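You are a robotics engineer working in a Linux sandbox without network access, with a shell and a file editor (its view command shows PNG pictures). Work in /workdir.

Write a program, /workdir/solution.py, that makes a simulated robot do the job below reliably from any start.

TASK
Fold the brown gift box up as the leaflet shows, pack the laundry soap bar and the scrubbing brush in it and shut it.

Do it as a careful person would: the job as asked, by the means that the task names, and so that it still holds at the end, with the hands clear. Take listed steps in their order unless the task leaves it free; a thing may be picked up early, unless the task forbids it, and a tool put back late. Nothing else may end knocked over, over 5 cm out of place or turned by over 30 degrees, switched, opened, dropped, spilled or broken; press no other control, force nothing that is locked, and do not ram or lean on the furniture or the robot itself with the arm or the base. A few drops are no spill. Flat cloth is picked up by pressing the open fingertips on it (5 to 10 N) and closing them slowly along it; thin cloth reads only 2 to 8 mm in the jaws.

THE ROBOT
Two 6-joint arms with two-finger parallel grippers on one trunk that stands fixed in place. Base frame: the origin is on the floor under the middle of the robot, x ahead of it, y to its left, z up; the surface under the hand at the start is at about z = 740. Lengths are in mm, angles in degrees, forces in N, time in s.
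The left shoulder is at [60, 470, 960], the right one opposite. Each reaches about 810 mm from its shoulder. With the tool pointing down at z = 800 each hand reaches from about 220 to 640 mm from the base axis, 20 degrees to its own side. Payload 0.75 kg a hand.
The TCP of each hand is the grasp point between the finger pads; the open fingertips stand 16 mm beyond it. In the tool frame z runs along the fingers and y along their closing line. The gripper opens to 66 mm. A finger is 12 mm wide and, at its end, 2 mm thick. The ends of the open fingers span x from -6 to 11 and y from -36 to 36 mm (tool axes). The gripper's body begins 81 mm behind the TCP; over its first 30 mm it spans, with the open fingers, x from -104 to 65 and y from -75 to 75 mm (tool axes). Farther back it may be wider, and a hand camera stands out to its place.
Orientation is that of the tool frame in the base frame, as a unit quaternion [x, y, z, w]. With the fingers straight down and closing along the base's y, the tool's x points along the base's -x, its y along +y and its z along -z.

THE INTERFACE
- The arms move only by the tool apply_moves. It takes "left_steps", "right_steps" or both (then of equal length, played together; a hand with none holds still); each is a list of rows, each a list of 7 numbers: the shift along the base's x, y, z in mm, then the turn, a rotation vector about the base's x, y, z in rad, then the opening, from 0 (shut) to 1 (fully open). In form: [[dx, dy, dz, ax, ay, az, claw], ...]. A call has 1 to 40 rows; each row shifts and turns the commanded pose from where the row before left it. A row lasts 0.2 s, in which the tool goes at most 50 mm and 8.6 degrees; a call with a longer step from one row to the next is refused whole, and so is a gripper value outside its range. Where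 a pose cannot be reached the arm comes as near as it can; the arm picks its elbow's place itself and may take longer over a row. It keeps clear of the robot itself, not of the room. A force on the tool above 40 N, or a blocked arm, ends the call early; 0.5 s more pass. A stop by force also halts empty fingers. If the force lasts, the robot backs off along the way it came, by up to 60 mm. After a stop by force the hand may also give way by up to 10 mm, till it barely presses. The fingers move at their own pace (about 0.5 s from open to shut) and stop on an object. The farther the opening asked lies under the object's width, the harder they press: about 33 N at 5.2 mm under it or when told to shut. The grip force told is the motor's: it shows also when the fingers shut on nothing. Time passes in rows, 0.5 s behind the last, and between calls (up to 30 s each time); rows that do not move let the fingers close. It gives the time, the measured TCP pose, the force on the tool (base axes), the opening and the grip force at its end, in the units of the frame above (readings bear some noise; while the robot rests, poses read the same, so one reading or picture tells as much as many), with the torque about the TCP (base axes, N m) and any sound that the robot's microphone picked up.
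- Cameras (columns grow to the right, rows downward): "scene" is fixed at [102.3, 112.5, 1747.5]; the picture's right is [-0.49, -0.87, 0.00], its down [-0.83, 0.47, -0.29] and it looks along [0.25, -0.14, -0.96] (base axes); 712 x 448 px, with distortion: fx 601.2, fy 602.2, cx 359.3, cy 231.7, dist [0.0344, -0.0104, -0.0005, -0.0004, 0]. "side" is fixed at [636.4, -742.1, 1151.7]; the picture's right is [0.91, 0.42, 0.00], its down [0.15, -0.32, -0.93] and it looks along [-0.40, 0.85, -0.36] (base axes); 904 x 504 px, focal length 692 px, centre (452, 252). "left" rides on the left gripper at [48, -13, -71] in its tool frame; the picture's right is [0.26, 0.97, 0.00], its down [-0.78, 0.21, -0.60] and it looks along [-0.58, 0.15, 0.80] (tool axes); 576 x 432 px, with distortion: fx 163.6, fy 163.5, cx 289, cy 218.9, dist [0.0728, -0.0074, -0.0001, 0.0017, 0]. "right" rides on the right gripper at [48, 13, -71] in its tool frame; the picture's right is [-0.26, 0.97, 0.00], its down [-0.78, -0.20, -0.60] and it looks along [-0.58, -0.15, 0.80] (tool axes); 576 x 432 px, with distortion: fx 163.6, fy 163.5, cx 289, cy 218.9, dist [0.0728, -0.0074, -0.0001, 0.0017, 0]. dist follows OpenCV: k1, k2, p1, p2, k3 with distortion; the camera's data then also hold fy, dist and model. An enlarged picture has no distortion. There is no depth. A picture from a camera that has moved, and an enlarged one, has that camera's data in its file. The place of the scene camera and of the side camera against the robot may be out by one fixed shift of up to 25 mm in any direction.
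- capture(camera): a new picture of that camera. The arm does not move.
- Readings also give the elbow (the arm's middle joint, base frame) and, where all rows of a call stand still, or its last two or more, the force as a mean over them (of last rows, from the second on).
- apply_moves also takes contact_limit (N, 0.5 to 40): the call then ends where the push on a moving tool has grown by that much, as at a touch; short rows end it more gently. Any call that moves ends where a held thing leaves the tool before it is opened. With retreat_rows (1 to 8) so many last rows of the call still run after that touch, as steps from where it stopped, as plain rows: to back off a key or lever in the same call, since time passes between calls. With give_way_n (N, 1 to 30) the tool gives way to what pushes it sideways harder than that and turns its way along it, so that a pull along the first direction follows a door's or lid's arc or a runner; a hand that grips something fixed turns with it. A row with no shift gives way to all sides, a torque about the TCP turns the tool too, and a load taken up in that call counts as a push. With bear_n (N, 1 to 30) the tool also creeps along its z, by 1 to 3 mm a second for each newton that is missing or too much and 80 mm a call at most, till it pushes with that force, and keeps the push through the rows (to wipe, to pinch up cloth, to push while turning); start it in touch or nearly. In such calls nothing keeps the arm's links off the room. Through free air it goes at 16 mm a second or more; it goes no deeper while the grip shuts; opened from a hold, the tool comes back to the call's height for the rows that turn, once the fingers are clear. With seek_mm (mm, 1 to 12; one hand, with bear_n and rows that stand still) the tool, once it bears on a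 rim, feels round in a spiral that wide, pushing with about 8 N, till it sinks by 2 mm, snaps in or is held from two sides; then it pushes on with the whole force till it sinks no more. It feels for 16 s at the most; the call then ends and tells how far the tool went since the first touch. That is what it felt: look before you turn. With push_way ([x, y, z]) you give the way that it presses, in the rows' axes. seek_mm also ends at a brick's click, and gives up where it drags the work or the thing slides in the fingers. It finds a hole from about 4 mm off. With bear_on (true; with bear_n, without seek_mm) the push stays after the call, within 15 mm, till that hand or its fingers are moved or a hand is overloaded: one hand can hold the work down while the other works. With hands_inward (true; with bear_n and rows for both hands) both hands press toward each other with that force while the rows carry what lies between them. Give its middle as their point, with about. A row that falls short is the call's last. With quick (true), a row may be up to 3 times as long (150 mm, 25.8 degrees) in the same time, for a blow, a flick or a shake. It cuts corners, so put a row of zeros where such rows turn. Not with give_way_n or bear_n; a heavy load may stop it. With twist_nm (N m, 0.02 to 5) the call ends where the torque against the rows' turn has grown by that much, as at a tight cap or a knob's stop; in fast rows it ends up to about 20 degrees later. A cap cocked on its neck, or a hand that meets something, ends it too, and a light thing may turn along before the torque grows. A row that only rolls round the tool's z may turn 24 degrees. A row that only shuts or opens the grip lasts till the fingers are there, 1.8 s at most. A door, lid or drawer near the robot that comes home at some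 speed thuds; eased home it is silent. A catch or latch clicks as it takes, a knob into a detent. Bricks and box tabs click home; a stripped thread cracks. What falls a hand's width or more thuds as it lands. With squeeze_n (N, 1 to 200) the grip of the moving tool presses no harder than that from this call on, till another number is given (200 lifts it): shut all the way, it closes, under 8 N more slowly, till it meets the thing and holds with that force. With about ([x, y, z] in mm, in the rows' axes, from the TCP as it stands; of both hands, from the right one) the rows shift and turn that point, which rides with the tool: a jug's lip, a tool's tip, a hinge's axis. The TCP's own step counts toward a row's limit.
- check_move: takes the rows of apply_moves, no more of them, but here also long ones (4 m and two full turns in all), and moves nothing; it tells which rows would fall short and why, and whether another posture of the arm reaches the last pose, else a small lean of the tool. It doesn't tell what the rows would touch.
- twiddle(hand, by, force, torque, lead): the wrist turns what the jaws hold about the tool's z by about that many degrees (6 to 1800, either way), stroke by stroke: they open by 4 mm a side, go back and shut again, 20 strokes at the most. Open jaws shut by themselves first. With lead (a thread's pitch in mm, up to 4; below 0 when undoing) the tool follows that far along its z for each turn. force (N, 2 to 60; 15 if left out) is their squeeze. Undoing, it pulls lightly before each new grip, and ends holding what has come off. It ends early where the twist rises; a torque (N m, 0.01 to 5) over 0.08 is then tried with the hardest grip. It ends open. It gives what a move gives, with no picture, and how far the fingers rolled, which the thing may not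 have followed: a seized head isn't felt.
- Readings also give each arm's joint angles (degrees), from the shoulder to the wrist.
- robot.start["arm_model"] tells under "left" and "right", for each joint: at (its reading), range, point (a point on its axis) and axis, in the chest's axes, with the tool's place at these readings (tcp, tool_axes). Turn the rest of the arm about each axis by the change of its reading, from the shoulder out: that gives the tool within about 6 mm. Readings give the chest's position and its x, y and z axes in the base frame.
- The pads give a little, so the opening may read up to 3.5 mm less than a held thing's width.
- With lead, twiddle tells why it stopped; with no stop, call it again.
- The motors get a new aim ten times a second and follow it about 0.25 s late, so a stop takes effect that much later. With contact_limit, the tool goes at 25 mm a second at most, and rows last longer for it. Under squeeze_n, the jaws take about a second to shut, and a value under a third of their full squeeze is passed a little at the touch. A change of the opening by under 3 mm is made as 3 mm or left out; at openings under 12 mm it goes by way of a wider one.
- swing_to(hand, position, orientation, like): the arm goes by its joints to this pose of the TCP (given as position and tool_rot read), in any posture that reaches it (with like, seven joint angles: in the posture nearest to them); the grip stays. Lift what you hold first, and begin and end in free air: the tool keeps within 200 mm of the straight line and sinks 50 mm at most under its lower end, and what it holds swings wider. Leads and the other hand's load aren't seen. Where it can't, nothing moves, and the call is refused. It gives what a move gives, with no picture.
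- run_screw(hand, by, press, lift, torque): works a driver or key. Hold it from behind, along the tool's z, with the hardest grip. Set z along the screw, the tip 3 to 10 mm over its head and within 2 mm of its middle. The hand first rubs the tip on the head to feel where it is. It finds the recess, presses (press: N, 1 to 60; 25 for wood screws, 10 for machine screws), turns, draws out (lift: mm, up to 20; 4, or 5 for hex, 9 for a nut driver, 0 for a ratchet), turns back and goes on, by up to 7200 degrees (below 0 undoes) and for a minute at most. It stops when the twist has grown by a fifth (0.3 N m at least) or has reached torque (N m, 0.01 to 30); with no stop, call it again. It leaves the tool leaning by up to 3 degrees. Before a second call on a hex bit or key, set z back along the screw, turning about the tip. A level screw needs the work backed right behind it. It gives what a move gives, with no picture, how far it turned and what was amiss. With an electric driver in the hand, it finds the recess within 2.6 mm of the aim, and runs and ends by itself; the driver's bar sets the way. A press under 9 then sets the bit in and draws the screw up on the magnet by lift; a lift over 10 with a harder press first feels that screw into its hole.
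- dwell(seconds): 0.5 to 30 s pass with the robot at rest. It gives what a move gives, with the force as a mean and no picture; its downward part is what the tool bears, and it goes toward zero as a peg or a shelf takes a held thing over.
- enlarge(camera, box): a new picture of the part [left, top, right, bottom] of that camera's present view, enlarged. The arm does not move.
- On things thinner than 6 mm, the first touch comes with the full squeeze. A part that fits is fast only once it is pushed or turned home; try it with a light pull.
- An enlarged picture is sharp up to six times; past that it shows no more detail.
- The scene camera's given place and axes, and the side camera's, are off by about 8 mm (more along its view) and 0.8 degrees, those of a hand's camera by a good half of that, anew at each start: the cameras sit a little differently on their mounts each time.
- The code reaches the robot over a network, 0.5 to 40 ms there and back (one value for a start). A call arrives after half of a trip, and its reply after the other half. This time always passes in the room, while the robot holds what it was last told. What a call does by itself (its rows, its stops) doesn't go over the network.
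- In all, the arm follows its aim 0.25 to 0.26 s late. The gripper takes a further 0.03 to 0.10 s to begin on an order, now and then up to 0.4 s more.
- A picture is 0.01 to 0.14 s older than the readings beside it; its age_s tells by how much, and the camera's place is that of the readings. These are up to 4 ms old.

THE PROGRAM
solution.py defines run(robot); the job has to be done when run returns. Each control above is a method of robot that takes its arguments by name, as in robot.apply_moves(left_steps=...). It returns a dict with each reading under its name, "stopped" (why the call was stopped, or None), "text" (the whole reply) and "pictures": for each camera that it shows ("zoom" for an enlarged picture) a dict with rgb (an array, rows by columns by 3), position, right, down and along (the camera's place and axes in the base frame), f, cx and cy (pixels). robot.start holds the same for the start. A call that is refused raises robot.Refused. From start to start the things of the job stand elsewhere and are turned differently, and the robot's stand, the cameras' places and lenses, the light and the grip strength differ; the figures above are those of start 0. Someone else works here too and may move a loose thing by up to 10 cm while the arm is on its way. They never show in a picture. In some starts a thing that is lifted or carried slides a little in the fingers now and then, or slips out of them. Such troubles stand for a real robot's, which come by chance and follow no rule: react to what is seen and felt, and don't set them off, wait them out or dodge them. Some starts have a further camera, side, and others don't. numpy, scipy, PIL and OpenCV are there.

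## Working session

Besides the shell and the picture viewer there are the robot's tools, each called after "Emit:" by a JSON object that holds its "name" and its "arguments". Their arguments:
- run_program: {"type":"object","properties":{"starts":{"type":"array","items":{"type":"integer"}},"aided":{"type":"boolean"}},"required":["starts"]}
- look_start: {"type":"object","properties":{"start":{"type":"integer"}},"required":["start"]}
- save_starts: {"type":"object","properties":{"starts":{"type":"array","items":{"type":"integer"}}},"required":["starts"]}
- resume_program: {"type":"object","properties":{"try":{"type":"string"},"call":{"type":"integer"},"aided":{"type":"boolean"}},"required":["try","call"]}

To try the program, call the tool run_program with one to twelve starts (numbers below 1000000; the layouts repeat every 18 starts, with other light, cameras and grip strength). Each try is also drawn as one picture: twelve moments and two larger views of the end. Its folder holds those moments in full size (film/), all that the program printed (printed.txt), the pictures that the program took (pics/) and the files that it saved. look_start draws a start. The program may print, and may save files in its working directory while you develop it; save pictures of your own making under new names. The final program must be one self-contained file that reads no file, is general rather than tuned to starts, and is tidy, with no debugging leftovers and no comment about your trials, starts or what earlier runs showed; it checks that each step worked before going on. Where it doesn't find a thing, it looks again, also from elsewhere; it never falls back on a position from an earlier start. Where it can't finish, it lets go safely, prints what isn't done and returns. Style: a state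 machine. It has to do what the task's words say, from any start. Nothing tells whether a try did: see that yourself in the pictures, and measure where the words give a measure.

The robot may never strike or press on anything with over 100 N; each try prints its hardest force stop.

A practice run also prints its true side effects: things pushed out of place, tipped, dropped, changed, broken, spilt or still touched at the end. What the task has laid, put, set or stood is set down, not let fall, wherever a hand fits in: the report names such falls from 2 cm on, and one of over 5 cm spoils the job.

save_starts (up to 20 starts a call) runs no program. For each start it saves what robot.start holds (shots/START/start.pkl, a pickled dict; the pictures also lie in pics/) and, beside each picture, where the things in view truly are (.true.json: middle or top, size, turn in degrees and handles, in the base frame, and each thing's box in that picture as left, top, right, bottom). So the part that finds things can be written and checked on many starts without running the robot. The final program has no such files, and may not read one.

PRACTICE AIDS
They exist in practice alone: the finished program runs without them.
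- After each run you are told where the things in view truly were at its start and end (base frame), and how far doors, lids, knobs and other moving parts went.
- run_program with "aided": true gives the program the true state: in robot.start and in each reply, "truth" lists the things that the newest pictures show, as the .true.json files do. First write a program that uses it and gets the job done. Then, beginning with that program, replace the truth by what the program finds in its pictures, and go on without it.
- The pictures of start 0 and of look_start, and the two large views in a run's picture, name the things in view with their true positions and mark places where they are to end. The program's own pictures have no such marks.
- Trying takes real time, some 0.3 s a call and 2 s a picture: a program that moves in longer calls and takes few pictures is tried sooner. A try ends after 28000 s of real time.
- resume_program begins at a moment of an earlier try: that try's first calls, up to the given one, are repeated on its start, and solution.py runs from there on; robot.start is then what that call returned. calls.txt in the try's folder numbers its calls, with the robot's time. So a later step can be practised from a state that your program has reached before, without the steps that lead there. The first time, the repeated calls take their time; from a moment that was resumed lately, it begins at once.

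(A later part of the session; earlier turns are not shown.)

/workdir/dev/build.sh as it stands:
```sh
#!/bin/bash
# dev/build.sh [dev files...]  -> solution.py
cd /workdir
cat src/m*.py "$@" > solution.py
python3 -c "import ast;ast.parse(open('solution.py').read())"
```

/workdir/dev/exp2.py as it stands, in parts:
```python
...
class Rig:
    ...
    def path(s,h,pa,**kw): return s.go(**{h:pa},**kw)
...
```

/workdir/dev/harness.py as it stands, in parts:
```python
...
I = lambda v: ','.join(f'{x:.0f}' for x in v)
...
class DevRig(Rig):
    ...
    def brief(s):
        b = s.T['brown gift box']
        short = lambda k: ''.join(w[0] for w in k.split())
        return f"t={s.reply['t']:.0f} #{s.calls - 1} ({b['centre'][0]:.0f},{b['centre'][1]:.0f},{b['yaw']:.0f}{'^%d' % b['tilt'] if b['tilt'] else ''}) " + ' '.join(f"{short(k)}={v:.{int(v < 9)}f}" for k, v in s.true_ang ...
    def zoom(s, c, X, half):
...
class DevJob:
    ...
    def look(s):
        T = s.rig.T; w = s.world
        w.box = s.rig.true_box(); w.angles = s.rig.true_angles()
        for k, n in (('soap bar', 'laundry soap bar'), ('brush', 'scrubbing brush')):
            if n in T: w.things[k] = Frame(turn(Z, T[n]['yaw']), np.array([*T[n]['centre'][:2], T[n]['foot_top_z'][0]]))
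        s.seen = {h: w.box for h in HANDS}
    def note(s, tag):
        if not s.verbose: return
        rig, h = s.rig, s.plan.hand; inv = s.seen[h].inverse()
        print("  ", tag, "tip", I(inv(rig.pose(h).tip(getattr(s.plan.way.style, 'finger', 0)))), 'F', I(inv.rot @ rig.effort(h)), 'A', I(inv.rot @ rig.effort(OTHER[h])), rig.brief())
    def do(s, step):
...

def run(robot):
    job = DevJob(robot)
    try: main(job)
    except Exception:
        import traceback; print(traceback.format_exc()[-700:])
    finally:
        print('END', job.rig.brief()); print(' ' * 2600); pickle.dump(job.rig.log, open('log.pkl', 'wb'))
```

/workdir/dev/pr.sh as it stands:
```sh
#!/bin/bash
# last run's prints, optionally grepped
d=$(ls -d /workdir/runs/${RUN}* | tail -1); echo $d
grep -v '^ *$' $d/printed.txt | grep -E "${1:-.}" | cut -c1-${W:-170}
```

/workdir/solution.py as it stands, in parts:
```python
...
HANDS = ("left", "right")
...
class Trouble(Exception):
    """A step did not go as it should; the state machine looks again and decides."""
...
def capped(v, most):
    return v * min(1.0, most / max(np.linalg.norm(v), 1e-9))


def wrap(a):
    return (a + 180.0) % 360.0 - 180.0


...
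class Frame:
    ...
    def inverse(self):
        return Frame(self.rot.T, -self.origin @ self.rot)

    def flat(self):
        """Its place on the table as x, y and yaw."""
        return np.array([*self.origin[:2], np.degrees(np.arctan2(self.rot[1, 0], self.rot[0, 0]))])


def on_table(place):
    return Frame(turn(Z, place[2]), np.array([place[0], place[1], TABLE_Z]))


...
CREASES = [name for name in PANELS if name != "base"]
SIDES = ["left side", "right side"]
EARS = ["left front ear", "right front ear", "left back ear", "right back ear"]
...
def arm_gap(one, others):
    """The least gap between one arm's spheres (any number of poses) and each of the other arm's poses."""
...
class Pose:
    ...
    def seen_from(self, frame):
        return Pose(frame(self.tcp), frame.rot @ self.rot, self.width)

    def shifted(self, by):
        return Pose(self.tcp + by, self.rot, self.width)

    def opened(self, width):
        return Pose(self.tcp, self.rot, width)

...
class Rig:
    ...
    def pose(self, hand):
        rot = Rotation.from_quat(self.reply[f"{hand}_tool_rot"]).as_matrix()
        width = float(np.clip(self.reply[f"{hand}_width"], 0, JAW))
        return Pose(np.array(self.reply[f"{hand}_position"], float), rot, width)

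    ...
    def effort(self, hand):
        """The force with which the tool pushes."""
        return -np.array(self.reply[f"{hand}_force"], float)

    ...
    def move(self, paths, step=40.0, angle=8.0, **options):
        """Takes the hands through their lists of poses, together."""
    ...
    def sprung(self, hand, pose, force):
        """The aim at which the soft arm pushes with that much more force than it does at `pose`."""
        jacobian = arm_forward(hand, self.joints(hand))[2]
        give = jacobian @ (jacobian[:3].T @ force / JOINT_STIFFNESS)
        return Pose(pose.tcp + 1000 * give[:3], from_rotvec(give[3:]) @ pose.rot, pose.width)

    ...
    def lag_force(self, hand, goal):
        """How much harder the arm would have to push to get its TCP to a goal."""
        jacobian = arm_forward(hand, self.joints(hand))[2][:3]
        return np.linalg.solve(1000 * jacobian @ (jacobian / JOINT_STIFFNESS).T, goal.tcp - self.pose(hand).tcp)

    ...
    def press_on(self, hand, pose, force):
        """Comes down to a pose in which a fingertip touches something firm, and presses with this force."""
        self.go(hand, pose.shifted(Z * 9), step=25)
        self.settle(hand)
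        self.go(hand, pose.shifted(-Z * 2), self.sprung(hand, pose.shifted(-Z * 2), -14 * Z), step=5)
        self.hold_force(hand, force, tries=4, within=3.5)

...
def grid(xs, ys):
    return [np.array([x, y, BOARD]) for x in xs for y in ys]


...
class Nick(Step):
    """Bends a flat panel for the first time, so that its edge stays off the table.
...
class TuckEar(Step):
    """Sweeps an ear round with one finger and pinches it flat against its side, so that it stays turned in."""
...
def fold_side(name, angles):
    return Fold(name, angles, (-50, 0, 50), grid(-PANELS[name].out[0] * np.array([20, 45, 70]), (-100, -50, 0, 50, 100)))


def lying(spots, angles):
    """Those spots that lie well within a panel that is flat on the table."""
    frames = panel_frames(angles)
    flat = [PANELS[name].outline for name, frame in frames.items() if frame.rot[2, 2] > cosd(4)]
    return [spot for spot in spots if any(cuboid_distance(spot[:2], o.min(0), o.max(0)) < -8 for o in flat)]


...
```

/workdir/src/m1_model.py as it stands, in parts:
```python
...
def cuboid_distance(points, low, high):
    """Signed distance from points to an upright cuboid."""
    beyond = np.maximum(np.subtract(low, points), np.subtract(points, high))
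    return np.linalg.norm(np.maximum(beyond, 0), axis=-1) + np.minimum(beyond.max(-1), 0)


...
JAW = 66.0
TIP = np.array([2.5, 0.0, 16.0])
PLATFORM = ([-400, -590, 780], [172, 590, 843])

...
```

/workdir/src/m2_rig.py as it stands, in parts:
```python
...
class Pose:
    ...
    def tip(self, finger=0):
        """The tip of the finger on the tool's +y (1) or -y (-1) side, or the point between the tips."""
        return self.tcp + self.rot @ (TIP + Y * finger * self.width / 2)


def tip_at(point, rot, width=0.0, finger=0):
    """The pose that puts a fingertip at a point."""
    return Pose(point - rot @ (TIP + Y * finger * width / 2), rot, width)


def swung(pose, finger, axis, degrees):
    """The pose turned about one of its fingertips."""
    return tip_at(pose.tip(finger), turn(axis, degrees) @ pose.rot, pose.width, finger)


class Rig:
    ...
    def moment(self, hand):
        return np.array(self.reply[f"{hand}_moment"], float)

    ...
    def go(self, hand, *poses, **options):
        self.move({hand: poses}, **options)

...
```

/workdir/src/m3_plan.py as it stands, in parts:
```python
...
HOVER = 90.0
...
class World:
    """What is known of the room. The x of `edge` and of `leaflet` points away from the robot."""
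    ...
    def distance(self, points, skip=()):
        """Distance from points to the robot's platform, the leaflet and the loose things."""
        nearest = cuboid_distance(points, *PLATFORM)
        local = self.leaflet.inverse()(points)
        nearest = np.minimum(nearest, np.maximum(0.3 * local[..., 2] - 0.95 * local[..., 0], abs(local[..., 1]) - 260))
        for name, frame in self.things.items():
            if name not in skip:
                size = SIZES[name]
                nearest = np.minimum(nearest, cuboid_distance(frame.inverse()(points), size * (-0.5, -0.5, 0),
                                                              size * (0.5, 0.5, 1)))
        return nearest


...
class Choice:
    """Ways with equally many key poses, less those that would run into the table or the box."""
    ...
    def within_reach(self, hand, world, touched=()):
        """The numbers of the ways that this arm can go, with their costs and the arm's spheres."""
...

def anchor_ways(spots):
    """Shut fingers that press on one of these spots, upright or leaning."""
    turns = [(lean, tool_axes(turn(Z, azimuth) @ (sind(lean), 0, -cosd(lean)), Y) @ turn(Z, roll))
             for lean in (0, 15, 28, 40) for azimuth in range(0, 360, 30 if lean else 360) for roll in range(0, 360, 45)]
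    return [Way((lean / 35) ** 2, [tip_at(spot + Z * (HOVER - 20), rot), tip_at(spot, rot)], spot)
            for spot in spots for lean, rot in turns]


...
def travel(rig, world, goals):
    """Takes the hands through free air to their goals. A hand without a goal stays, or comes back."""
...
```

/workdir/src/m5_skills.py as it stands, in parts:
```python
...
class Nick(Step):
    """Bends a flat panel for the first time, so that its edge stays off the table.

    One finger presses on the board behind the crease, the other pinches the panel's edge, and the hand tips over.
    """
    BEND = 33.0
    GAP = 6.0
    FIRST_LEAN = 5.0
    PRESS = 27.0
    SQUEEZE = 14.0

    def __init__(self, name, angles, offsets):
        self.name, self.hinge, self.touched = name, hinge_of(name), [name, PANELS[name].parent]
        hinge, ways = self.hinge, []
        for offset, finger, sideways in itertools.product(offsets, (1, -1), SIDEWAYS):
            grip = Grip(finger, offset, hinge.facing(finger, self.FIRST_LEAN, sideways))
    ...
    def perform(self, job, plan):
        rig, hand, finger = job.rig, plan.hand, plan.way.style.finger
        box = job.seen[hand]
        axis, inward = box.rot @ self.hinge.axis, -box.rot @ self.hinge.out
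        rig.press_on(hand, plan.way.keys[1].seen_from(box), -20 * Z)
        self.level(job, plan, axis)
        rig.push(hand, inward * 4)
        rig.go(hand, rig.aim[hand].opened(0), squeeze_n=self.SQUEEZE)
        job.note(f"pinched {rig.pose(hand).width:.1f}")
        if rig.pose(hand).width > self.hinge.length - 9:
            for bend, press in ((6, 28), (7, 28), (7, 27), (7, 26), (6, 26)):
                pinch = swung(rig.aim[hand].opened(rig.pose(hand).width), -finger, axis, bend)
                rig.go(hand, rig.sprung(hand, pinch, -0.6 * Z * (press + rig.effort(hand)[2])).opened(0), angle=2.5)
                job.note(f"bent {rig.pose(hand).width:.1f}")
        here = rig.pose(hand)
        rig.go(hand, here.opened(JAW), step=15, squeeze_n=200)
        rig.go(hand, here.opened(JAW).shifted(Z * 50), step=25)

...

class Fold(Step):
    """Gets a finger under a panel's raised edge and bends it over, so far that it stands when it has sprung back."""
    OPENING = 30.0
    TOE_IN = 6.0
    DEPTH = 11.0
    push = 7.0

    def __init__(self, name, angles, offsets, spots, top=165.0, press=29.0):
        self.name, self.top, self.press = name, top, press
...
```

```bash
cd /workdir && cat > src/m6_slide.py <<'E'


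# ---------------------------------------------------------------- sliding the box about

class Slide:
    """Slides the blank over the table under two pressing fingertips."""
    PRESS = 14.0
    DRAG = 0.5

    def __init__(self, angles):
        spots = lying(grid((-55, 0, 55), (-165, -105, -45, 45, 105, 170, 245)) + grid((-120, 120), (-45, 45)), angles)
        ways = [way for way in anchor_ways(spots, (0, 15, 28), 60, 90)]
        self.holds = Choice(ways, [(1, angles)])

    def grips(self, world, places):
        """A way for each hand to press on the blank at all of these places, or None."""
        options = {}
        for hand in HANDS:
            cost, balls = np.zeros(len(self.holds.ways)), []
            for place in places:
                there = replace(world, box=on_table(place))
                numbers, costs, spheres = self.holds.within_reach(hand, there)
                on_top = there.edge.inverse()(there.box(self.holds.tcp[numbers, 1]))[:, 0] > 30
                paid = np.full(len(cost), np.inf)
                paid[numbers[on_top]] = costs[on_top]
                cost += paid / len(places)
                balls.append(dict(zip(numbers, spheres)))
            kept = {}
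            for i in np.argsort(cost)[:np.isfinite(cost).sum()]:
                kept.setdefault(tuple(self.holds.ways[i].style), []).append(i)
            options[hand] = [(cost[i], self.holds.ways[i], [at[i] for at in balls]) for some in kept.values() for i in some[:6]]
        pairs = [(a[0] + b[0] + (220 / span) ** 2, a, b) for a, b in itertools.product(*options.values())
                 if (span := np.linalg.norm(a[1].style - b[1].style)) > 135]
        for _, a, b in sorted(pairs, key=lambda pair: pair[0])[:400]:
            if all(arm_gap(one, other).min() > 25 for one, other in zip(a[2], b[2])):
                return {"left": a[1], "right": b[1]}
        return None

    def plan(self, world, goal):
        """The grips and the place to which they get the blank: the goal or part of the way."""
        for share in (1, 0.7, 0.45, 0.25):
            places = line_of_places(world.box.flat(), goal, 13)[:int(12 * share) + 1]
            grips = self.grips(world, [places[0], places[len(places) // 2], places[-1]])
            if grips:
                return grips, places[-1]
        raise Trouble("no hold from which to slide the box")

    def perform(self, job, grips, goal):
        rig, start = job.rig, job.world.box.flat()
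        for hand in HANDS:
            rig.press_on(hand, grips[hand].keys[1].seen_from(job.seen[hand]), -self.PRESS * Z)
        holds = {hand: rig.pose(hand).opened(0).seen_from(on_table(start).inverse()) for hand in HANDS}
        way = max(np.linalg.norm(on_table(goal)(hold.tcp) - on_table(start)(hold.tcp)) for hold in holds.values())
        places = line_of_places(start, goal, int(way / 22) + 2)
        extra = {hand: -self.PRESS * Z for hand in HANDS}
        for before, place in zip([*places[:-1], places[-2]], [*places[1:], places[-1]]):
            poses = {hand: holds[hand].seen_from(on_table(place)) for hand in HANDS}
            drag = {hand: capped(poses[hand].tcp - on_table(before)(holds[hand].tcp), self.DRAG * self.PRESS) for hand in HANDS}
            rig.move({hand: [rig.sprung(hand, poses[hand], extra[hand] + drag[hand])] for hand in HANDS}, step=8, angle=3)
            for hand in HANDS:
                level = poses[hand].shifted(Z * (rig.pose(hand).tcp - poses[hand].tcp)[2])
                sideways = capped((extra[hand] + 0.4 * rig.lag_force(hand, level)) * (1, 1, 0), 6)
                extra[hand] = sideways + Z * (extra[hand][2] - 0.5 * (self.PRESS + rig.effort(hand)[2]))
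            job.note_slide(place, poses)
        here = {hand: rig.pose(hand).opened(0) for hand in HANDS}
        rig.move({hand: [here[hand], here[hand].shifted(Z * 20)] for hand in HANDS}, step=8)
        rig.move({hand: [here[hand].shifted(Z * (HOVER - 20))] for hand in HANDS}, step=25)


def line_of_places(start, goal, count):
    return start + np.outer(np.linspace(0, 1, count), [*(goal - start)[:2], wrap(goal[2] - start[2])])
E
python3 - <<'E'
p='src/m3_plan.py'; s=open(p).read()
s=s.replace('''def anchor_ways(spots):''','''def anchor_ways(spots, leans=(0, 15, 28, 40), azimuths=30, rolls=45):''').replace('''for lean in (0, 15, 28, 40) for azimuth in range(0, 360, 30 if lean else 360) for roll in range(0, 360, 45)]''','''for lean in leans for azimuth in range(0, 360, azimuths if lean else 360) for roll in range(0, 360, rolls)]''')
open(p,'w').write(s)
p='dev/harness.py'; s=open(p).read()
s=s.replace('''
def run(robot):''','''    def note_slide(s, place, poses):
        if s.verbose: print('   slide', I(place), *[f"lag {I(poses[h].tcp - s.rig.pose(h).tcp)} F {I(s.rig.effort(h))}" for h in HANDS], s.rig.brief()[:30])
    def slide(s, goal):
        goal = np.array(goal, float)
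        for _ in range(4):
            s.look(); d = s.world.box.flat() - goal
            if np.hypot(*d[:2]) < 15 and abs(wrap(d[2])) < 6: break
            t = _time.time(); step = Slide(s.world.angles); grips, to = step.plan(s.world, goal)
            print('== Slide to', to, [g.style[:2] for g in grips.values()], f'{_time.time() - t:.1f}s')
            travel(s.rig, s.world, {h: grips[h].keys[0].seen_from(s.world.box) for h in HANDS}); s.look()
            step.perform(s, grips, to); print('   done', s.rig.brief())
        s.look()

def run(robot):''')
open(p,'w').write(s)
E
cat > dev/t1.py <<'E'

def main(job):
    job.world.edge = on_table((206, 0, 0)); job.world.leaflet = on_table((674, -12, 12))
    A = lambda: job.world.angles
    job.slide((400, 30, 85))
    for name in SIDES:
        for k in range(3):
            if A()[name] < 6: job.do(Nick(name, A(), (-40, 0, 40)))
    for name in SIDES:
        if A()[name] > 5: job.do(fold_side(name, A()))
    job.rig.zoom('side', job.world.box([0, 0, 30]), 200)
    for name in EARS:
        job.do(TuckEar(name, A()))
    job.rig.zoom('side', job.world.box([0, 0, 30]), 200)
E
dev/build.sh dev/harness.py dev/t1.py && python3 - <<'E'
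import sys,time; sys.path.insert(0,'/workdir')
from solution import *
A={k:0.0 for k in CREASES}
t=time.time(); s=Slide(A); print(len(s.holds.ways),time.time()-t)
for st,goal in (((398,58,38),(400,30,85)),((440,101,-1),(400,30,85)),((440,101,-1),(380,30,-60)),((400,30,85),(400,0,10))):
    t=time.time(); w=World(on_table(st),on_table([206,0,0]),on_table([700,0,0]),{},A)
    g,to=s.plan(w,np.array(goal,float)); print(to,[(x.style,x.keys[1].rot[:,2]) for x in g.values()],time.time()-t)
E
```

```text
1300 0.07037687301635742
[400.  30.  85.] [(array([120. ,  45. ,   2.8]), array([ 0.,  0., -1.])), (array([-120. ,  -45. ,    2.8]), array([ 0.,  0., -1.]))] 0.04796028137207031
[400.  30.  85.] [(array([ 55. , 170. ,   2.8]), array([-0.1,  0.2, -1. ])), (array([-120. ,  -45. ,    2.8]), array([ 0.1,  0.2, -1. ]))] 0.03957176208496094
[380.  30. -60.] [(array([-55. , 170. ,   2.8]), array([ 0.,  0., -1.])), (array([  55. , -165. ,    2.8]), array([ 0.1,  0.2, -1. ]))] 0.04577946662902832
[400.   0.  10.] [(array([ 55. , 170. ,   2.8]), array([-0.1,  0.2, -1. ])), (array([-120. ,  -45. ,    2.8]), array([ 0.,  0., -1.]))] 0.04520606994628906
```

Emit:
{"name": "run_program", "arguments": {"starts": [15], "aided": true}}

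```text
start 15: the program ran to its end; ended at 159 s after 111 calls; force stops 1, the hardest at 45 N; side effects: none; picture: runs/031_start15/film.png
truly, at the start (base frame, mm): brown gift box middle [398.0, 58.0, 741.0], turned 38.0 degrees; laundry soap bar middle [357.0, -330.0, 754.0], turned 12.0 degrees; brown gift box inside top [397.0, 60.0, 743.0], turned 38.0 degrees; scrubbing brush middle [336.0, -225.0, 755.0], turned 8.0 degrees; brown gift box back wall middle [333.0, 141.0, 741.0], turned to -0.0 degrees (shut 90.0, open 0.0); brown gift box left back ear middle [240.0, 65.0, 741.0], turned to 0.0 degrees (shut 90.0, open 0.0); brown gift box left side middle [303.0, -16.0, 741.0], turned to 0.0 degrees (shut 90.0, open 0.0); brown gift box lid middle [271.0, 220.0, 741.0], turned to -0.0 degrees (shut 90.0, open 0.0); brown gift box right back ear middle [429.0, 213.0, 741.0], turned to 0.0 degrees (shut 90.0, open 0.0); brown gift box right side middle [493.0, 133.0, 741.0], turned to -0.0 degrees (shut 90.0, open 0.0); brown gift box left lid wing middle [184.0, 156.0, 741.0], turned to 0.0 degrees (shut 90.0, open 0.0); brown gift box left front ear middle [367.0, -96.0, 741.0], turned to -0.0 degrees (shut 90.0, open 0.0); brown gift box front wall middle [463.0, -24.0, 741.0], turned to -0.0 degrees (shut 90.0, open 0.0); brown gift box right lid wing middle [355.0, 290.0, 741.0], turned to 0.0 degrees (shut 90.0, open 0.0); brown gift box wall top middle [483.0, -50.0, 741.0], turned to -0.0 degrees (shut 90.0, open 0.0); brown gift box right front ear middle [556.0, 52.0, 741.0], turned to -0.0 degrees (shut 90.0, open 0.0)
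truly, at the end (base frame, mm): brown gift box middle [420.0, 21.0, 742.0], turned 75.0 degrees; laundry soap bar middle [357.0, -330.0, 754.0], turned 12.0 degrees; brown gift box inside top [418.0, 21.0, 743.0], turned 75.0 degrees; scrubbing brush middle [336.0, -225.0, 755.0], turned 8.0 degrees; brown gift box left side middle [388.0, -95.0, 742.0], turned to 0.0 degrees (shut 90.0, open 0.0); brown gift box left back ear middle [289.0, -68.0, 742.0], turned to 0.2 degrees (shut 90.0, open 0.0); brown gift box back wall middle [318.0, 48.0, 742.0], turned to 0.1 degrees (shut 90.0, open 0.0); brown gift box left front ear middle [488.0, -122.0, 742.0], turned to 0.1 degrees (shut 90.0, open 0.0); brown gift box left lid wing middle [190.0, -30.0, 742.0], turned to 0.0 degrees (shut 90.0, open 0.0); brown gift box front wall middle [521.0, -6.0, 742.0], turned to 0.1 degrees (shut 90.0, open 0.0); brown gift box lid middle [221.0, 74.0, 742.0], turned to -0.1 degrees (shut 90.0, open 0.0); brown gift box wall top middle [552.0, -15.0, 742.0], turned to 0.0 degrees (shut 90.0, open 0.0); brown gift box right side middle [451.0, 137.0, 742.0], turned to -0.0 degrees (shut 90.0, open 0.0); brown gift box inner wall middle [582.0, -23.0, 742.0], turned to 0.0 degrees (shut 90.0, open 0.0); brown gift box right back ear middle [352.0, 163.0, 742.0], turned to 0.1 degrees (shut 90.0, open 0.0); brown gift box right front ear middle [550.0, 110.0, 742.0], turned to 0.1 degrees (shut 90.0, open 0.0)
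truly, parts that move: brown gift box back wall turns from 90 (shut) to 0 (open) degrees: -0 at the start, -0 to 0.1 on the way, 0.1 at the end; brown gift box left back ear turns from 90 (shut) to 0 (open) degrees: 0 at the start, 0 to 0.2 on the way, 0.2 at the end; brown gift box left side turns from 90 (shut) to 0 (open) degrees: 0 at the start, 0 to 0 on the way, 0 at the end; brown gift box lid turns from 90 (shut) to 0 (open) degrees: -0 at the start, -0.2 to -0 on the way, -0.1 at the end; brown gift box right back ear turns from 90 (shut) to 0 (open) degrees: 0 at the start, 0 to 0.2 on the way, 0.1 at the end; brown gift box right side turns from 90 (shut) to 0 (open) degrees: -0 at the start, -0 to -0 on the way, -0 at the end; brown gift box left lid wing turns from 90 (shut) to 0 (open) degrees: 0 at the start, 0 to 0 on the way, 0 at the end; brown gift box left front ear turns from 90 (shut) to 0 (open) degrees: -0 at the start, -0 to 0.1 on the way, 0.1 at the end
```

```bash
cd /workdir && dev/pr.sh
```

```text
/workdir/runs/031_start15
== Slide to [400.  30.  85.] [array([120.,  45.]), array([-120.,  -45.])] 0.2s
   slide 398,52,47 lag -5,-2,0 F -10,3,-19 lag 14,-10,0 F 13,-1,-21 t=17 #16 (393,59,42) 
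   slide 399,47,57 lag -3,-2,0 F -10,2,-19 lag 2,-3,0 F 10,-2,-16 t=19 #17 (396,50,54) 
   slide 399,41,66 lag -1,0,0 F -11,2,-16 lag -4,1,0 F 10,0,-17 t=20 #18 (397,41,63) 
   slide 400,36,76 lag 1,2,0 F -10,2,-14 lag -5,3,0 F 9,2,-15 t=21 #19 (395,33,72) 
   slide 400,30,85 lag -7,-5,-0 F -12,-0,-12 lag -1,2,0 F 8,1,-12 t=23 #20 (402,33,75) 
   slide 400,30,85 lag -7,-5,-0 F -15,1,-12 lag -1,2,0 F 10,2,-15 t=23 #21 (402,33,75) 
   done t=26 #23 (404,33,75) 
== Slide to [400.  30.  85.] [array([120.,  45.]), array([-120.,  -45.])] 0.2s
   slide 402,32,80 lag -9,-4,-0 F -16,2,-15 lag 5,-1,0 F 12,5,-23 t=44 #35 (405,35,76) 
   slide 400,30,85 lag -11,-8,0 F -15,-2,-16 lag 2,-3,-0 F 11,5,-16 t=45 #36 (411,37,79) 
   slide 400,30,85 lag -11,-8,0 F -15,-2,-15 lag 1,-3,-0 F 11,4,-14 t=46 #37 (412,37,79) 
   done t=50 #39 (413,38,79) 
== Slide to [400.  30.  85.] [array([120.,  45.]), array([-120.,  -45.])] 0.3s
   slide 406,34,82 lag -11,-5,-0 F -14,1,-18 lag 0,-3,0 F -1,-4,-19 t=68 #52 (413,38,79) 
   slide 400,30,85 lag -16,-9,-0 F -18,1,-16 lag 1,-4,-0 F -6,-12,-16 t=69 #53 (412,37,79) 
   slide 400,30,85 lag -15,-9,-0 F -17,-2,-19 lag 1,-4,-0 F -9,-13,-14 t=70 #54 (412,37,79) 
   done t=73 #56 (414,39,80) 
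== Slide to [400.  30.  85.] [array([120., -45.]), array([-120.,   45.])] 0.2s
   slide 407,34,82 lag -10,-2,-0 F -20,9,-18 lag -1,-6,-0 F -8,-18,-18 t=91 #68 (413,39,80) 
   slide 400,30,85 lag -11,-6,-0 F -21,6,-20 lag 1,-5,0 F -8,-16,-19 t=92 #69 (413,39,80) 
   slide 400,30,85 lag -9,-6,-0 F -18,4,-18 lag 1,-4,0 F -8,-18,-16 t=93 #70 (413,39,80) 
   done t=97 #72 (414,40,81) 
== Nick left side right cost 2.2 way 0.4 z [ 0.9 -1.7 -9.8] tip [-121.9   40.5    2.8] 0.0s
   level out 0.00 bal -1.00 tip -153,41,2 F 1,-1,-23 A 0,4,-2 t=109 #80 (415,42,81) 
   pinched 47.2 tip -140,43,2 F -1,-0,-17 A -0,4,-2 t=115 #82 (415,38,81) 
   done t=117 #84 (418,44,80) 
== Nick left side right cost 2.6 way 1.2 z [ 0.9 -3.7 -9.2] tip [-121.9   41.1    2.7] 0.0s
   level out 0.00 bal -0.71 tip -154,41,2 F -1,0,-17 A -0,3,-2 t=130 #93 (419,47,80) 
   pinched 45.2 tip -140,44,3 F 1,-0,-15 A -1,4,-3 t=137 #95 (416,43,81) 
   done t=138 #97 (419,49,80) 
== Nick left side right cost 2.8 way 1.2 z [ 0.9 -3.7 -9.2] tip [-121.9   41.1    2.7] 0.0s
   level out 0.00 bal -1.00 tip -155,40,1 F 1,-1,-21 A -0,4,-2 t=145 #103 (420,50,80) 
   pinched 48.8 tip -141,42,2 F -0,1,-19 A -0,3,-2 t=151 #105 (418,47,80) 
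   bent 5.5 tip -118,48,4 F -5,1,-19 A 1,3,-2 t=154 #106 (414,29,79) 
   bent 0.0 tip -118,49,2 F -4,-0,-24 A -0,5,-2 t=155 #107 (414,23,78) 
   bent 0.0 tip -121,49,-1 F -2,1,-24 A -0,4,-3 t=156 #108 (414,20,77) 
   bent 0.0 tip -123,49,-2 F -2,1,-26 A -1,4,-2 t=157 #109 (414,17,76) 
   bent 0.0 tip -126,49,-3 F -1,2,-24 A -1,4,-3 t=159 #110 (414,14,76) 
   NOTE stops so far: 1, the hardest at 45 N
   NOTE stopped in row 2 (right hand): the force on the tool passed its limit at 45 N (the readings are from after the stop); the commanded pose is now the measured one
40, 0, 40)))
                      ~~~~~~^^^^^^^^^^^^^^^^^^^^^^^^^^^^^^^
  File "solution.py", line 1037, in do
    step.perform(s, plan)
    ~~~~~~~~~~~~^^^^^^^^^
  File "solution.py", line 714, in perform
    rig.go(hand, here.opened(JAW), step=15, squeeze_n=200)
    ~~~~~~^^^^^^^^^^^^^^^^^^^^^^^^^^^^^^^^^^^^^^^^^^^^^^^^
  File "solution.py", line 346, in go
    self.move({hand: poses}, **options)
    ~~~~~~~~~^^^^^^^^^^^^^^^^^^^^^^^^^^
  File "solution.py", line 343, in move
    raise Trouble(reply["stopped"])
<run_path>.Trouble: stopped in row 2 (right hand): the force on the tool passed its limit at 45 N (the readings are from after the stop); the commanded pose is now the me
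END t=159 #111 (420,21,75) 
```

```bash
cd /workdir
python3 - <<'E'
p='src/m5_skills.py'; s=open(p).read()
a=s.index("        if rig.pose(hand).width > self.hinge.length - 9:"); b=s.index("class Fold(Step)")
s=s[:a]+'''        for bend in (6, 7, 7, 7, 6):
            if rig.pose(hand).width < self.hinge.length - 6:
                break
            pinch = swung(rig.aim[hand].opened(rig.pose(hand).width), -finger, axis, bend)
            rig.go(hand, rig.sprung(hand, pinch, -0.6 * Z * (self.PRESS + rig.effort(hand)[2])).opened(0), angle=2.5)
            job.note(f"bent {rig.pose(hand).width:.1f}")
        here = rig.pose(hand)
        free = tip_at(here.tip(-finger) + Z * 4, here.rot, JAW, -finger)
        rig.go(hand, here.shifted(Z * 2), free, free, free.shifted(Z * 50), step=20, squeeze_n=200)

    def level(self, job, plan, axis):
        """Tips the pressing hand until the inner finger bears the load and the outer one just clears the table."""
        rig, hand, finger = job.rig, plan.hand, plan.way.style.finger
        floor = None
        for _ in range(18):
            press = -rig.effort(hand)[2]
            balance = np.clip(rig.moment(hand) @ axis / max(press, 10) / (JAW / 2000), -1, 1)
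            outer = rig.pose(hand).tip(finger)[2]
            if balance > -0.25:
                floor = outer
            job.note(f"level out {outer:.2f} bal {balance:.2f}")
            if floor is None:
                stride = -1.2
            elif balance > -0.65:
                stride = 1.2 if balance > 0.5 else 0.5
            elif outer - floor > 0.6:
                stride = 0.2 - (outer - floor)
            else:
                return
            tipped = swung(rig.aim[hand], finger * balance, axis, stride)
            rig.go(hand, rig.sprung(hand, tipped, Z * 0.5 * (press - self.PRESS)))
        raise Trouble("the fingers did not come level")


'''+s[b:]
s=s.replace("FIRST_LEAN = 5.0","FIRST_LEAN = 6.0")
open(p,'w').write(s)
p='src/m1_model.py'; s=open(p).read()
s=s.replace("PLATFORM = (","TRUNK_RADIUS = 85.0\nPLATFORM = (")
open(p,'w').write(s)
p='src/m3_plan.py'; s=open(p).read()
s=s.replace('''        nearest = cuboid_distance(points, *PLATFORM)
''','''        nearest = np.minimum(cuboid_distance(points, *PLATFORM), np.hypot(points[..., 0], points[..., 1]) - TRUNK_RADIUS)
''').replace("Distance from points to the robot's platform, the leaflet","Distance from points to the robot's platform and trunk, the leaflet")
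open(p,'w').write(s)
E
sed -i 's/job.slide((400, 30, 85))/job.slide((420, 30, 72))/' dev/t1.py; dev/build.sh dev/harness.py dev/t1.py && echo ok
```

```text
ok
```

Emit:
{"name": "run_program", "arguments": {"starts": [15], "aided": true}}

```text
start 15: the program ran to its end; ended at 145 s after 112 calls; force stops 0; side effects: none; picture: runs/032_start15/film.png
truly, at the start (base frame, mm): brown gift box middle [398.0, 58.0, 741.0], turned 38.0 degrees; laundry soap bar middle [357.0, -330.0, 754.0], turned 12.0 degrees; brown gift box inside top [397.0, 60.0, 743.0], turned 38.0 degrees; scrubbing brush middle [336.0, -225.0, 755.0], turned 8.0 degrees; brown gift box back wall middle [333.0, 141.0, 741.0], turned to -0.0 degrees (shut 90.0, open 0.0); brown gift box left back ear middle [240.0, 65.0, 741.0], turned to 0.0 degrees (shut 90.0, open 0.0); brown gift box left side middle [303.0, -16.0, 741.0], turned to 0.0 degrees (shut 90.0, open 0.0); brown gift box lid middle [271.0, 220.0, 741.0], turned to -0.0 degrees (shut 90.0, open 0.0); brown gift box right back ear middle [429.0, 213.0, 741.0], turned to 0.0 degrees (shut 90.0, open 0.0); brown gift box right side middle [493.0, 133.0, 741.0], turned to -0.0 degrees (shut 90.0, open 0.0); brown gift box left lid wing middle [184.0, 156.0, 741.0], turned to 0.0 degrees (shut 90.0, open 0.0); brown gift box left front ear middle [367.0, -96.0, 741.0], turned to -0.0 degrees (shut 90.0, open 0.0); brown gift box front wall middle [463.0, -24.0, 741.0], turned to -0.0 degrees (shut 90.0, open 0.0); brown gift box right lid wing middle [355.0, 290.0, 741.0], turned to 0.0 degrees (shut 90.0, open 0.0); brown gift box wall top middle [483.0, -50.0, 741.0], turned to -0.0 degrees (shut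 90.0, open 0.0); brown gift box right front ear middle [556.0, 52.0, 741.0], turned to -0.0 degrees (shut 90.0, open 0.0)
truly, at the end (base frame, mm): brown gift box middle [407.0, 20.0, 742.0], turned 68.0 degrees; laundry soap bar middle [357.0, -330.0, 754.0], turned 12.0 degrees; brown gift box inside top [406.0, 20.0, 743.0], turned 68.0 degrees; scrubbing brush middle [336.0, -225.0, 755.0], turned 8.0 degrees; brown gift box right side middle [443.0, 106.0, 770.0], turned to 87.0 degrees (shut 90.0, open 0.0); brown gift box left side middle [361.0, -91.0, 742.0], turned to 1.0 degrees (shut 90.0, open 0.0); brown gift box right back ear middle [360.0, 159.0, 769.0], turned to -37.4 degrees (shut 90.0, open 0.0); brown gift box right front ear middle [539.0, 85.0, 769.0], turned to -37.4 degrees (shut 90.0, open 0.0); brown gift box left front ear middle [456.0, -130.0, 742.0], turned to 0.1 degrees (shut 90.0, open 0.0); brown gift box left back ear middle [267.0, -52.0, 742.0], turned to 0.1 degrees (shut 90.0, open 0.0); brown gift box front wall middle [504.0, -20.0, 742.0], turned to 0.0 degrees (shut 90.0, open 0.0); brown gift box back wall middle [310.0, 60.0, 742.0], turned to 0.1 degrees (shut 90.0, open 0.0); brown gift box wall top middle [534.0, -33.0, 742.0], turned to -0.0 degrees (shut 90.0, open 0.0); brown gift box inner wall middle [563.0, -45.0, 742.0], turned to 0.0 degrees (shut 90.0, open 0.0); brown gift box left lid wing middle [173.0, -1.0, 742.0], turned to 0.1 degrees (shut 90.0, open 0.0); brown gift box right lid wing middle [256.0, 200.0, 742.0], turned to 0.1 degrees (shut 90.0, open 0.0)
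truly, parts that move: brown gift box back wall turns from 90 (shut) to 0 (open) degrees: -0 at the start, -0 to 0.1 on the way, 0.1 at the end; brown gift box left back ear turns from 90 (shut) to 0 (open) degrees: 0 at the start, 0 to 0.1 on the way, 0.1 at the end; brown gift box left side turns from 90 (shut) to 0 (open) degrees: 0 at the start, 0 to 5.2 on the way, 1 at the end; brown gift box lid turns from 90 (shut) to 0 (open) degrees: -0 at the start, -0.2 to -0 on the way, -0.2 at the end; brown gift box right back ear turns from 90 (shut) to 0 (open) degrees: 0 at the start, -77.1 to 0 on the way, -37.4 at the end; brown gift box right side turns from 90 (shut) to 0 (open) degrees: -0 at the start, -0 to 161.1 on the way, 87 at the end; brown gift box left lid wing turns from 90 (shut) to 0 (open) degrees: 0 at the start, 0 to 0.1 on the way, 0.1 at the end; brown gift box left front ear turns from 90 (shut) to 0 (open) degrees: -0 at the start, -0 to 0.1 on the way, 0.1 at the end
```

```bash
cd /workdir && W=150 dev/pr.sh | grep -v -E '^   (slide|bent)'
```

```text
/workdir/runs/032_start15
== Slide to [420.  30.  72.] [array([ 55., 170.]), array([-120.,  -45.])] 0.2s
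   done t=25 #23 (416,25,69) 
== Nick left side right cost 2.7 way 1.0 z [ 1.  -3.7 -9.2] tip [-122.     1.3    3.2] 0.0s
   level out 738.74 bal -0.63 tip -153,0,-1 F 0,-1,-23 A -1,4,-1 t=35 #30 (417,27,69) 
   level out 737.98 bal 0.49 tip -153,1,-2 F -3,-1,-24 A 0,4,-2 t=35 #31 (417,27,69) 
   level out 737.98 bal -0.11 tip -153,1,-2 F 2,1,-22 A -0,4,-2 t=36 #32 (417,27,69) 
   level out 738.15 bal -1.00 tip -154,2,-2 F 3,-0,-23 A 1,4,-2 t=37 #33 (417,27,69) 
   pinched 51.5 tip -143,3,-1 F -2,2,-20 A -1,5,-2 t=43 #35 (415,25,69) 
   done t=48 #38 (408,14,67) 
== Nick left side right cost 1.9 way 0.2 z [ 1.  -1.7 -9.8] tip [-122.     0.6    3.4] 0.0s
   level out 740.56 bal -0.90 tip -154,0,1 F 1,-0,-18 A -1,4,-2 t=57 #47 (409,15,67) 
   level out 739.68 bal -0.67 tip -153,0,-0 F 1,-0,-27 A -0,4,-1 t=58 #48 (409,15,67) 
   level out 739.40 bal 1.00 tip -153,0,-1 F -4,-0,-29 A -0,5,-1 t=58 #49 (408,15,67) 
   level out 739.35 bal 0.47 tip -153,0,-1 F 2,-1,-24 A -0,4,-2 t=59 #50 (408,15,67) 
   level out 739.67 bal -0.97 tip -154,1,-0 F 6,-2,-25 A -0,3,-1 t=60 #51 (408,15,67) 
   pinched 50.7 tip -142,3,0 F 2,-0,-21 A -0,5,-1 t=66 #53 (407,13,67) 
   done t=68 #54 (409,19,67) 
== Nick left side right cost 2.1 way 0.2 z [ 1.  -1.7 -9.8] tip [-122.     0.6    3.4] 0.0s
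   level out 739.78 bal -1.00 tip -154,1,-0 F 1,1,-22 A -1,4,-1 t=75 #61 (410,20,67) 
   level out 739.32 bal 0.56 tip -154,2,-1 F -5,1,-24 A -0,4,-1 t=76 #62 (410,20,67) 
   level out 739.62 bal -1.00 tip -155,2,-0 F 1,0,-21 A -1,3,-2 t=77 #63 (410,20,67) 
   pinched 49.9 tip -143,4,1 F -0,0,-19 A -1,4,-3 t=83 #65 (407,18,68) 
   done t=85 #66 (409,20,67) 
== Nick right side left cost 0.3 way 0.2 z [-1.   0.  -9.9] tip [122.   40.    3.4] 0.0s
   level out 740.19 bal 0.85 tip 153,42,0 F -1,-3,-20 A -2,3,-2 t=97 #74 (409,20,67) 
   level out 740.00 bal 0.88 tip 153,41,-0 F -1,-6,-25 A -3,3,-2 t=98 #75 (409,20,67) 
   level out 740.01 bal 0.03 tip 153,41,0 F -2,-6,-24 A -3,3,-3 t=98 #76 (409,20,67) 
   level out 740.32 bal -1.00 tip 153,41,0 F -3,-6,-26 A -3,3,-2 t=99 #77 (409,20,67) 
   pinched 58.5 tip 145,42,1 F -4,-0,-25 A -2,3,-2 t=105 #79 (409,20,67) 
   done t=114 #85 (408,21,68) rs=12
== Fold right side left cost 0.2 way 0.0 z [-4.1  0.  -9.1] tip [148.5   0.   10.1] anchor [-70.    0.    2.8] [ 2.2 -1.3 -9.7] 0.1s
   lag [-2.  1. -3.] tip 142,-2,7 F -8,-7,-2 A 4,-1,-29 t=130 #95 (408,22,68) rs=16
   lag [-2.  0.  7.] tip 140,-2,7 F -6,4,3 A 4,-1,-32 t=130 #96 (408,21,68) rs=19
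   lag [-1. -3. 12.] tip 130,1,20 F -5,3,4 A 6,-1,-32 t=131 #97 (408,21,68) rs=36
   lag [-1. -4.  9.] tip 115,1,34 F -5,3,1 A 3,0,-32 t=132 #98 (408,21,68) rs=58
   lag [1. 0. 6.] tip 94,1,41 F -5,-1,4 A 6,0,-34 t=133 #99 (408,21,68) rs=87
   lag [ 1.  1. -0.] tip 76,0,46 F -5,-6,0 A 3,-0,-29 t=134 #100 (408,22,68) ls=1.0 rs=112
   lag [ 1.  0. -1.] tip 62,1,38 F -5,-5,-4 A 4,1,-30 t=135 #101 (408,22,68) ls=1.0 rs=132
   lag [-2. -4. -7.] tip 56,0,32 F -9,-13,-16 A 4,-0,-30 t=136 #102 (408,21,68) ls=1.0 rs=143 rfe=-14.7 rbe=-14.7
   press tip 54,0,29 F -4,0,-15 A 7,-0,-34 t=137 #103 (408,21,68) ls=1.0 rs=147 rfe=-28.1 rbe=-28.0
   press tip 53,0,28 F -5,3,-18 A 6,-1,-32 t=138 #104 (408,21,68) ls=1.0 rs=149 rfe=-34.8 rbe=-34.7
   press tip 50,0,24 F -4,6,-16 A 6,-0,-34 t=138 #105 (408,21,68) ls=1.0 rs=156 rfe=-57.8 rbe=-57.7
   press tip 49,1,20 F -8,0,-22 A 5,-1,-27 t=139 #106 (408,21,68) ls=1.0 rs=161 rfe=-77.2 rbe=-77.1
   done t=145 #110 (407,20,68) ls=1.0 rs=87 rfe=-37.4 rbe=-37.4
Traceback (most recent call last):
  File "solution.py", line 1062, in run
    try: main(job)
         ~~~~^^^^^
  File "solution.py", line 1079, in main
    job.do(TuckEar(name, A()))
    ~~~~~~^^^^^^^^^^^^^^^^^^^^
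  File "solution.py", line 1038, in do
    if plan is None: raise Trouble('no plan ' + step.name)
                     ^^^^^^^^^^^^^^^^^^^^^^^^^^^^^^^^^^^^^
<run_path>.Trouble: no plan left front ear
END t=145 #112 (407,20,68) ls=1.0 rs=87 rfe=-37.4 rbe=-37.4
```

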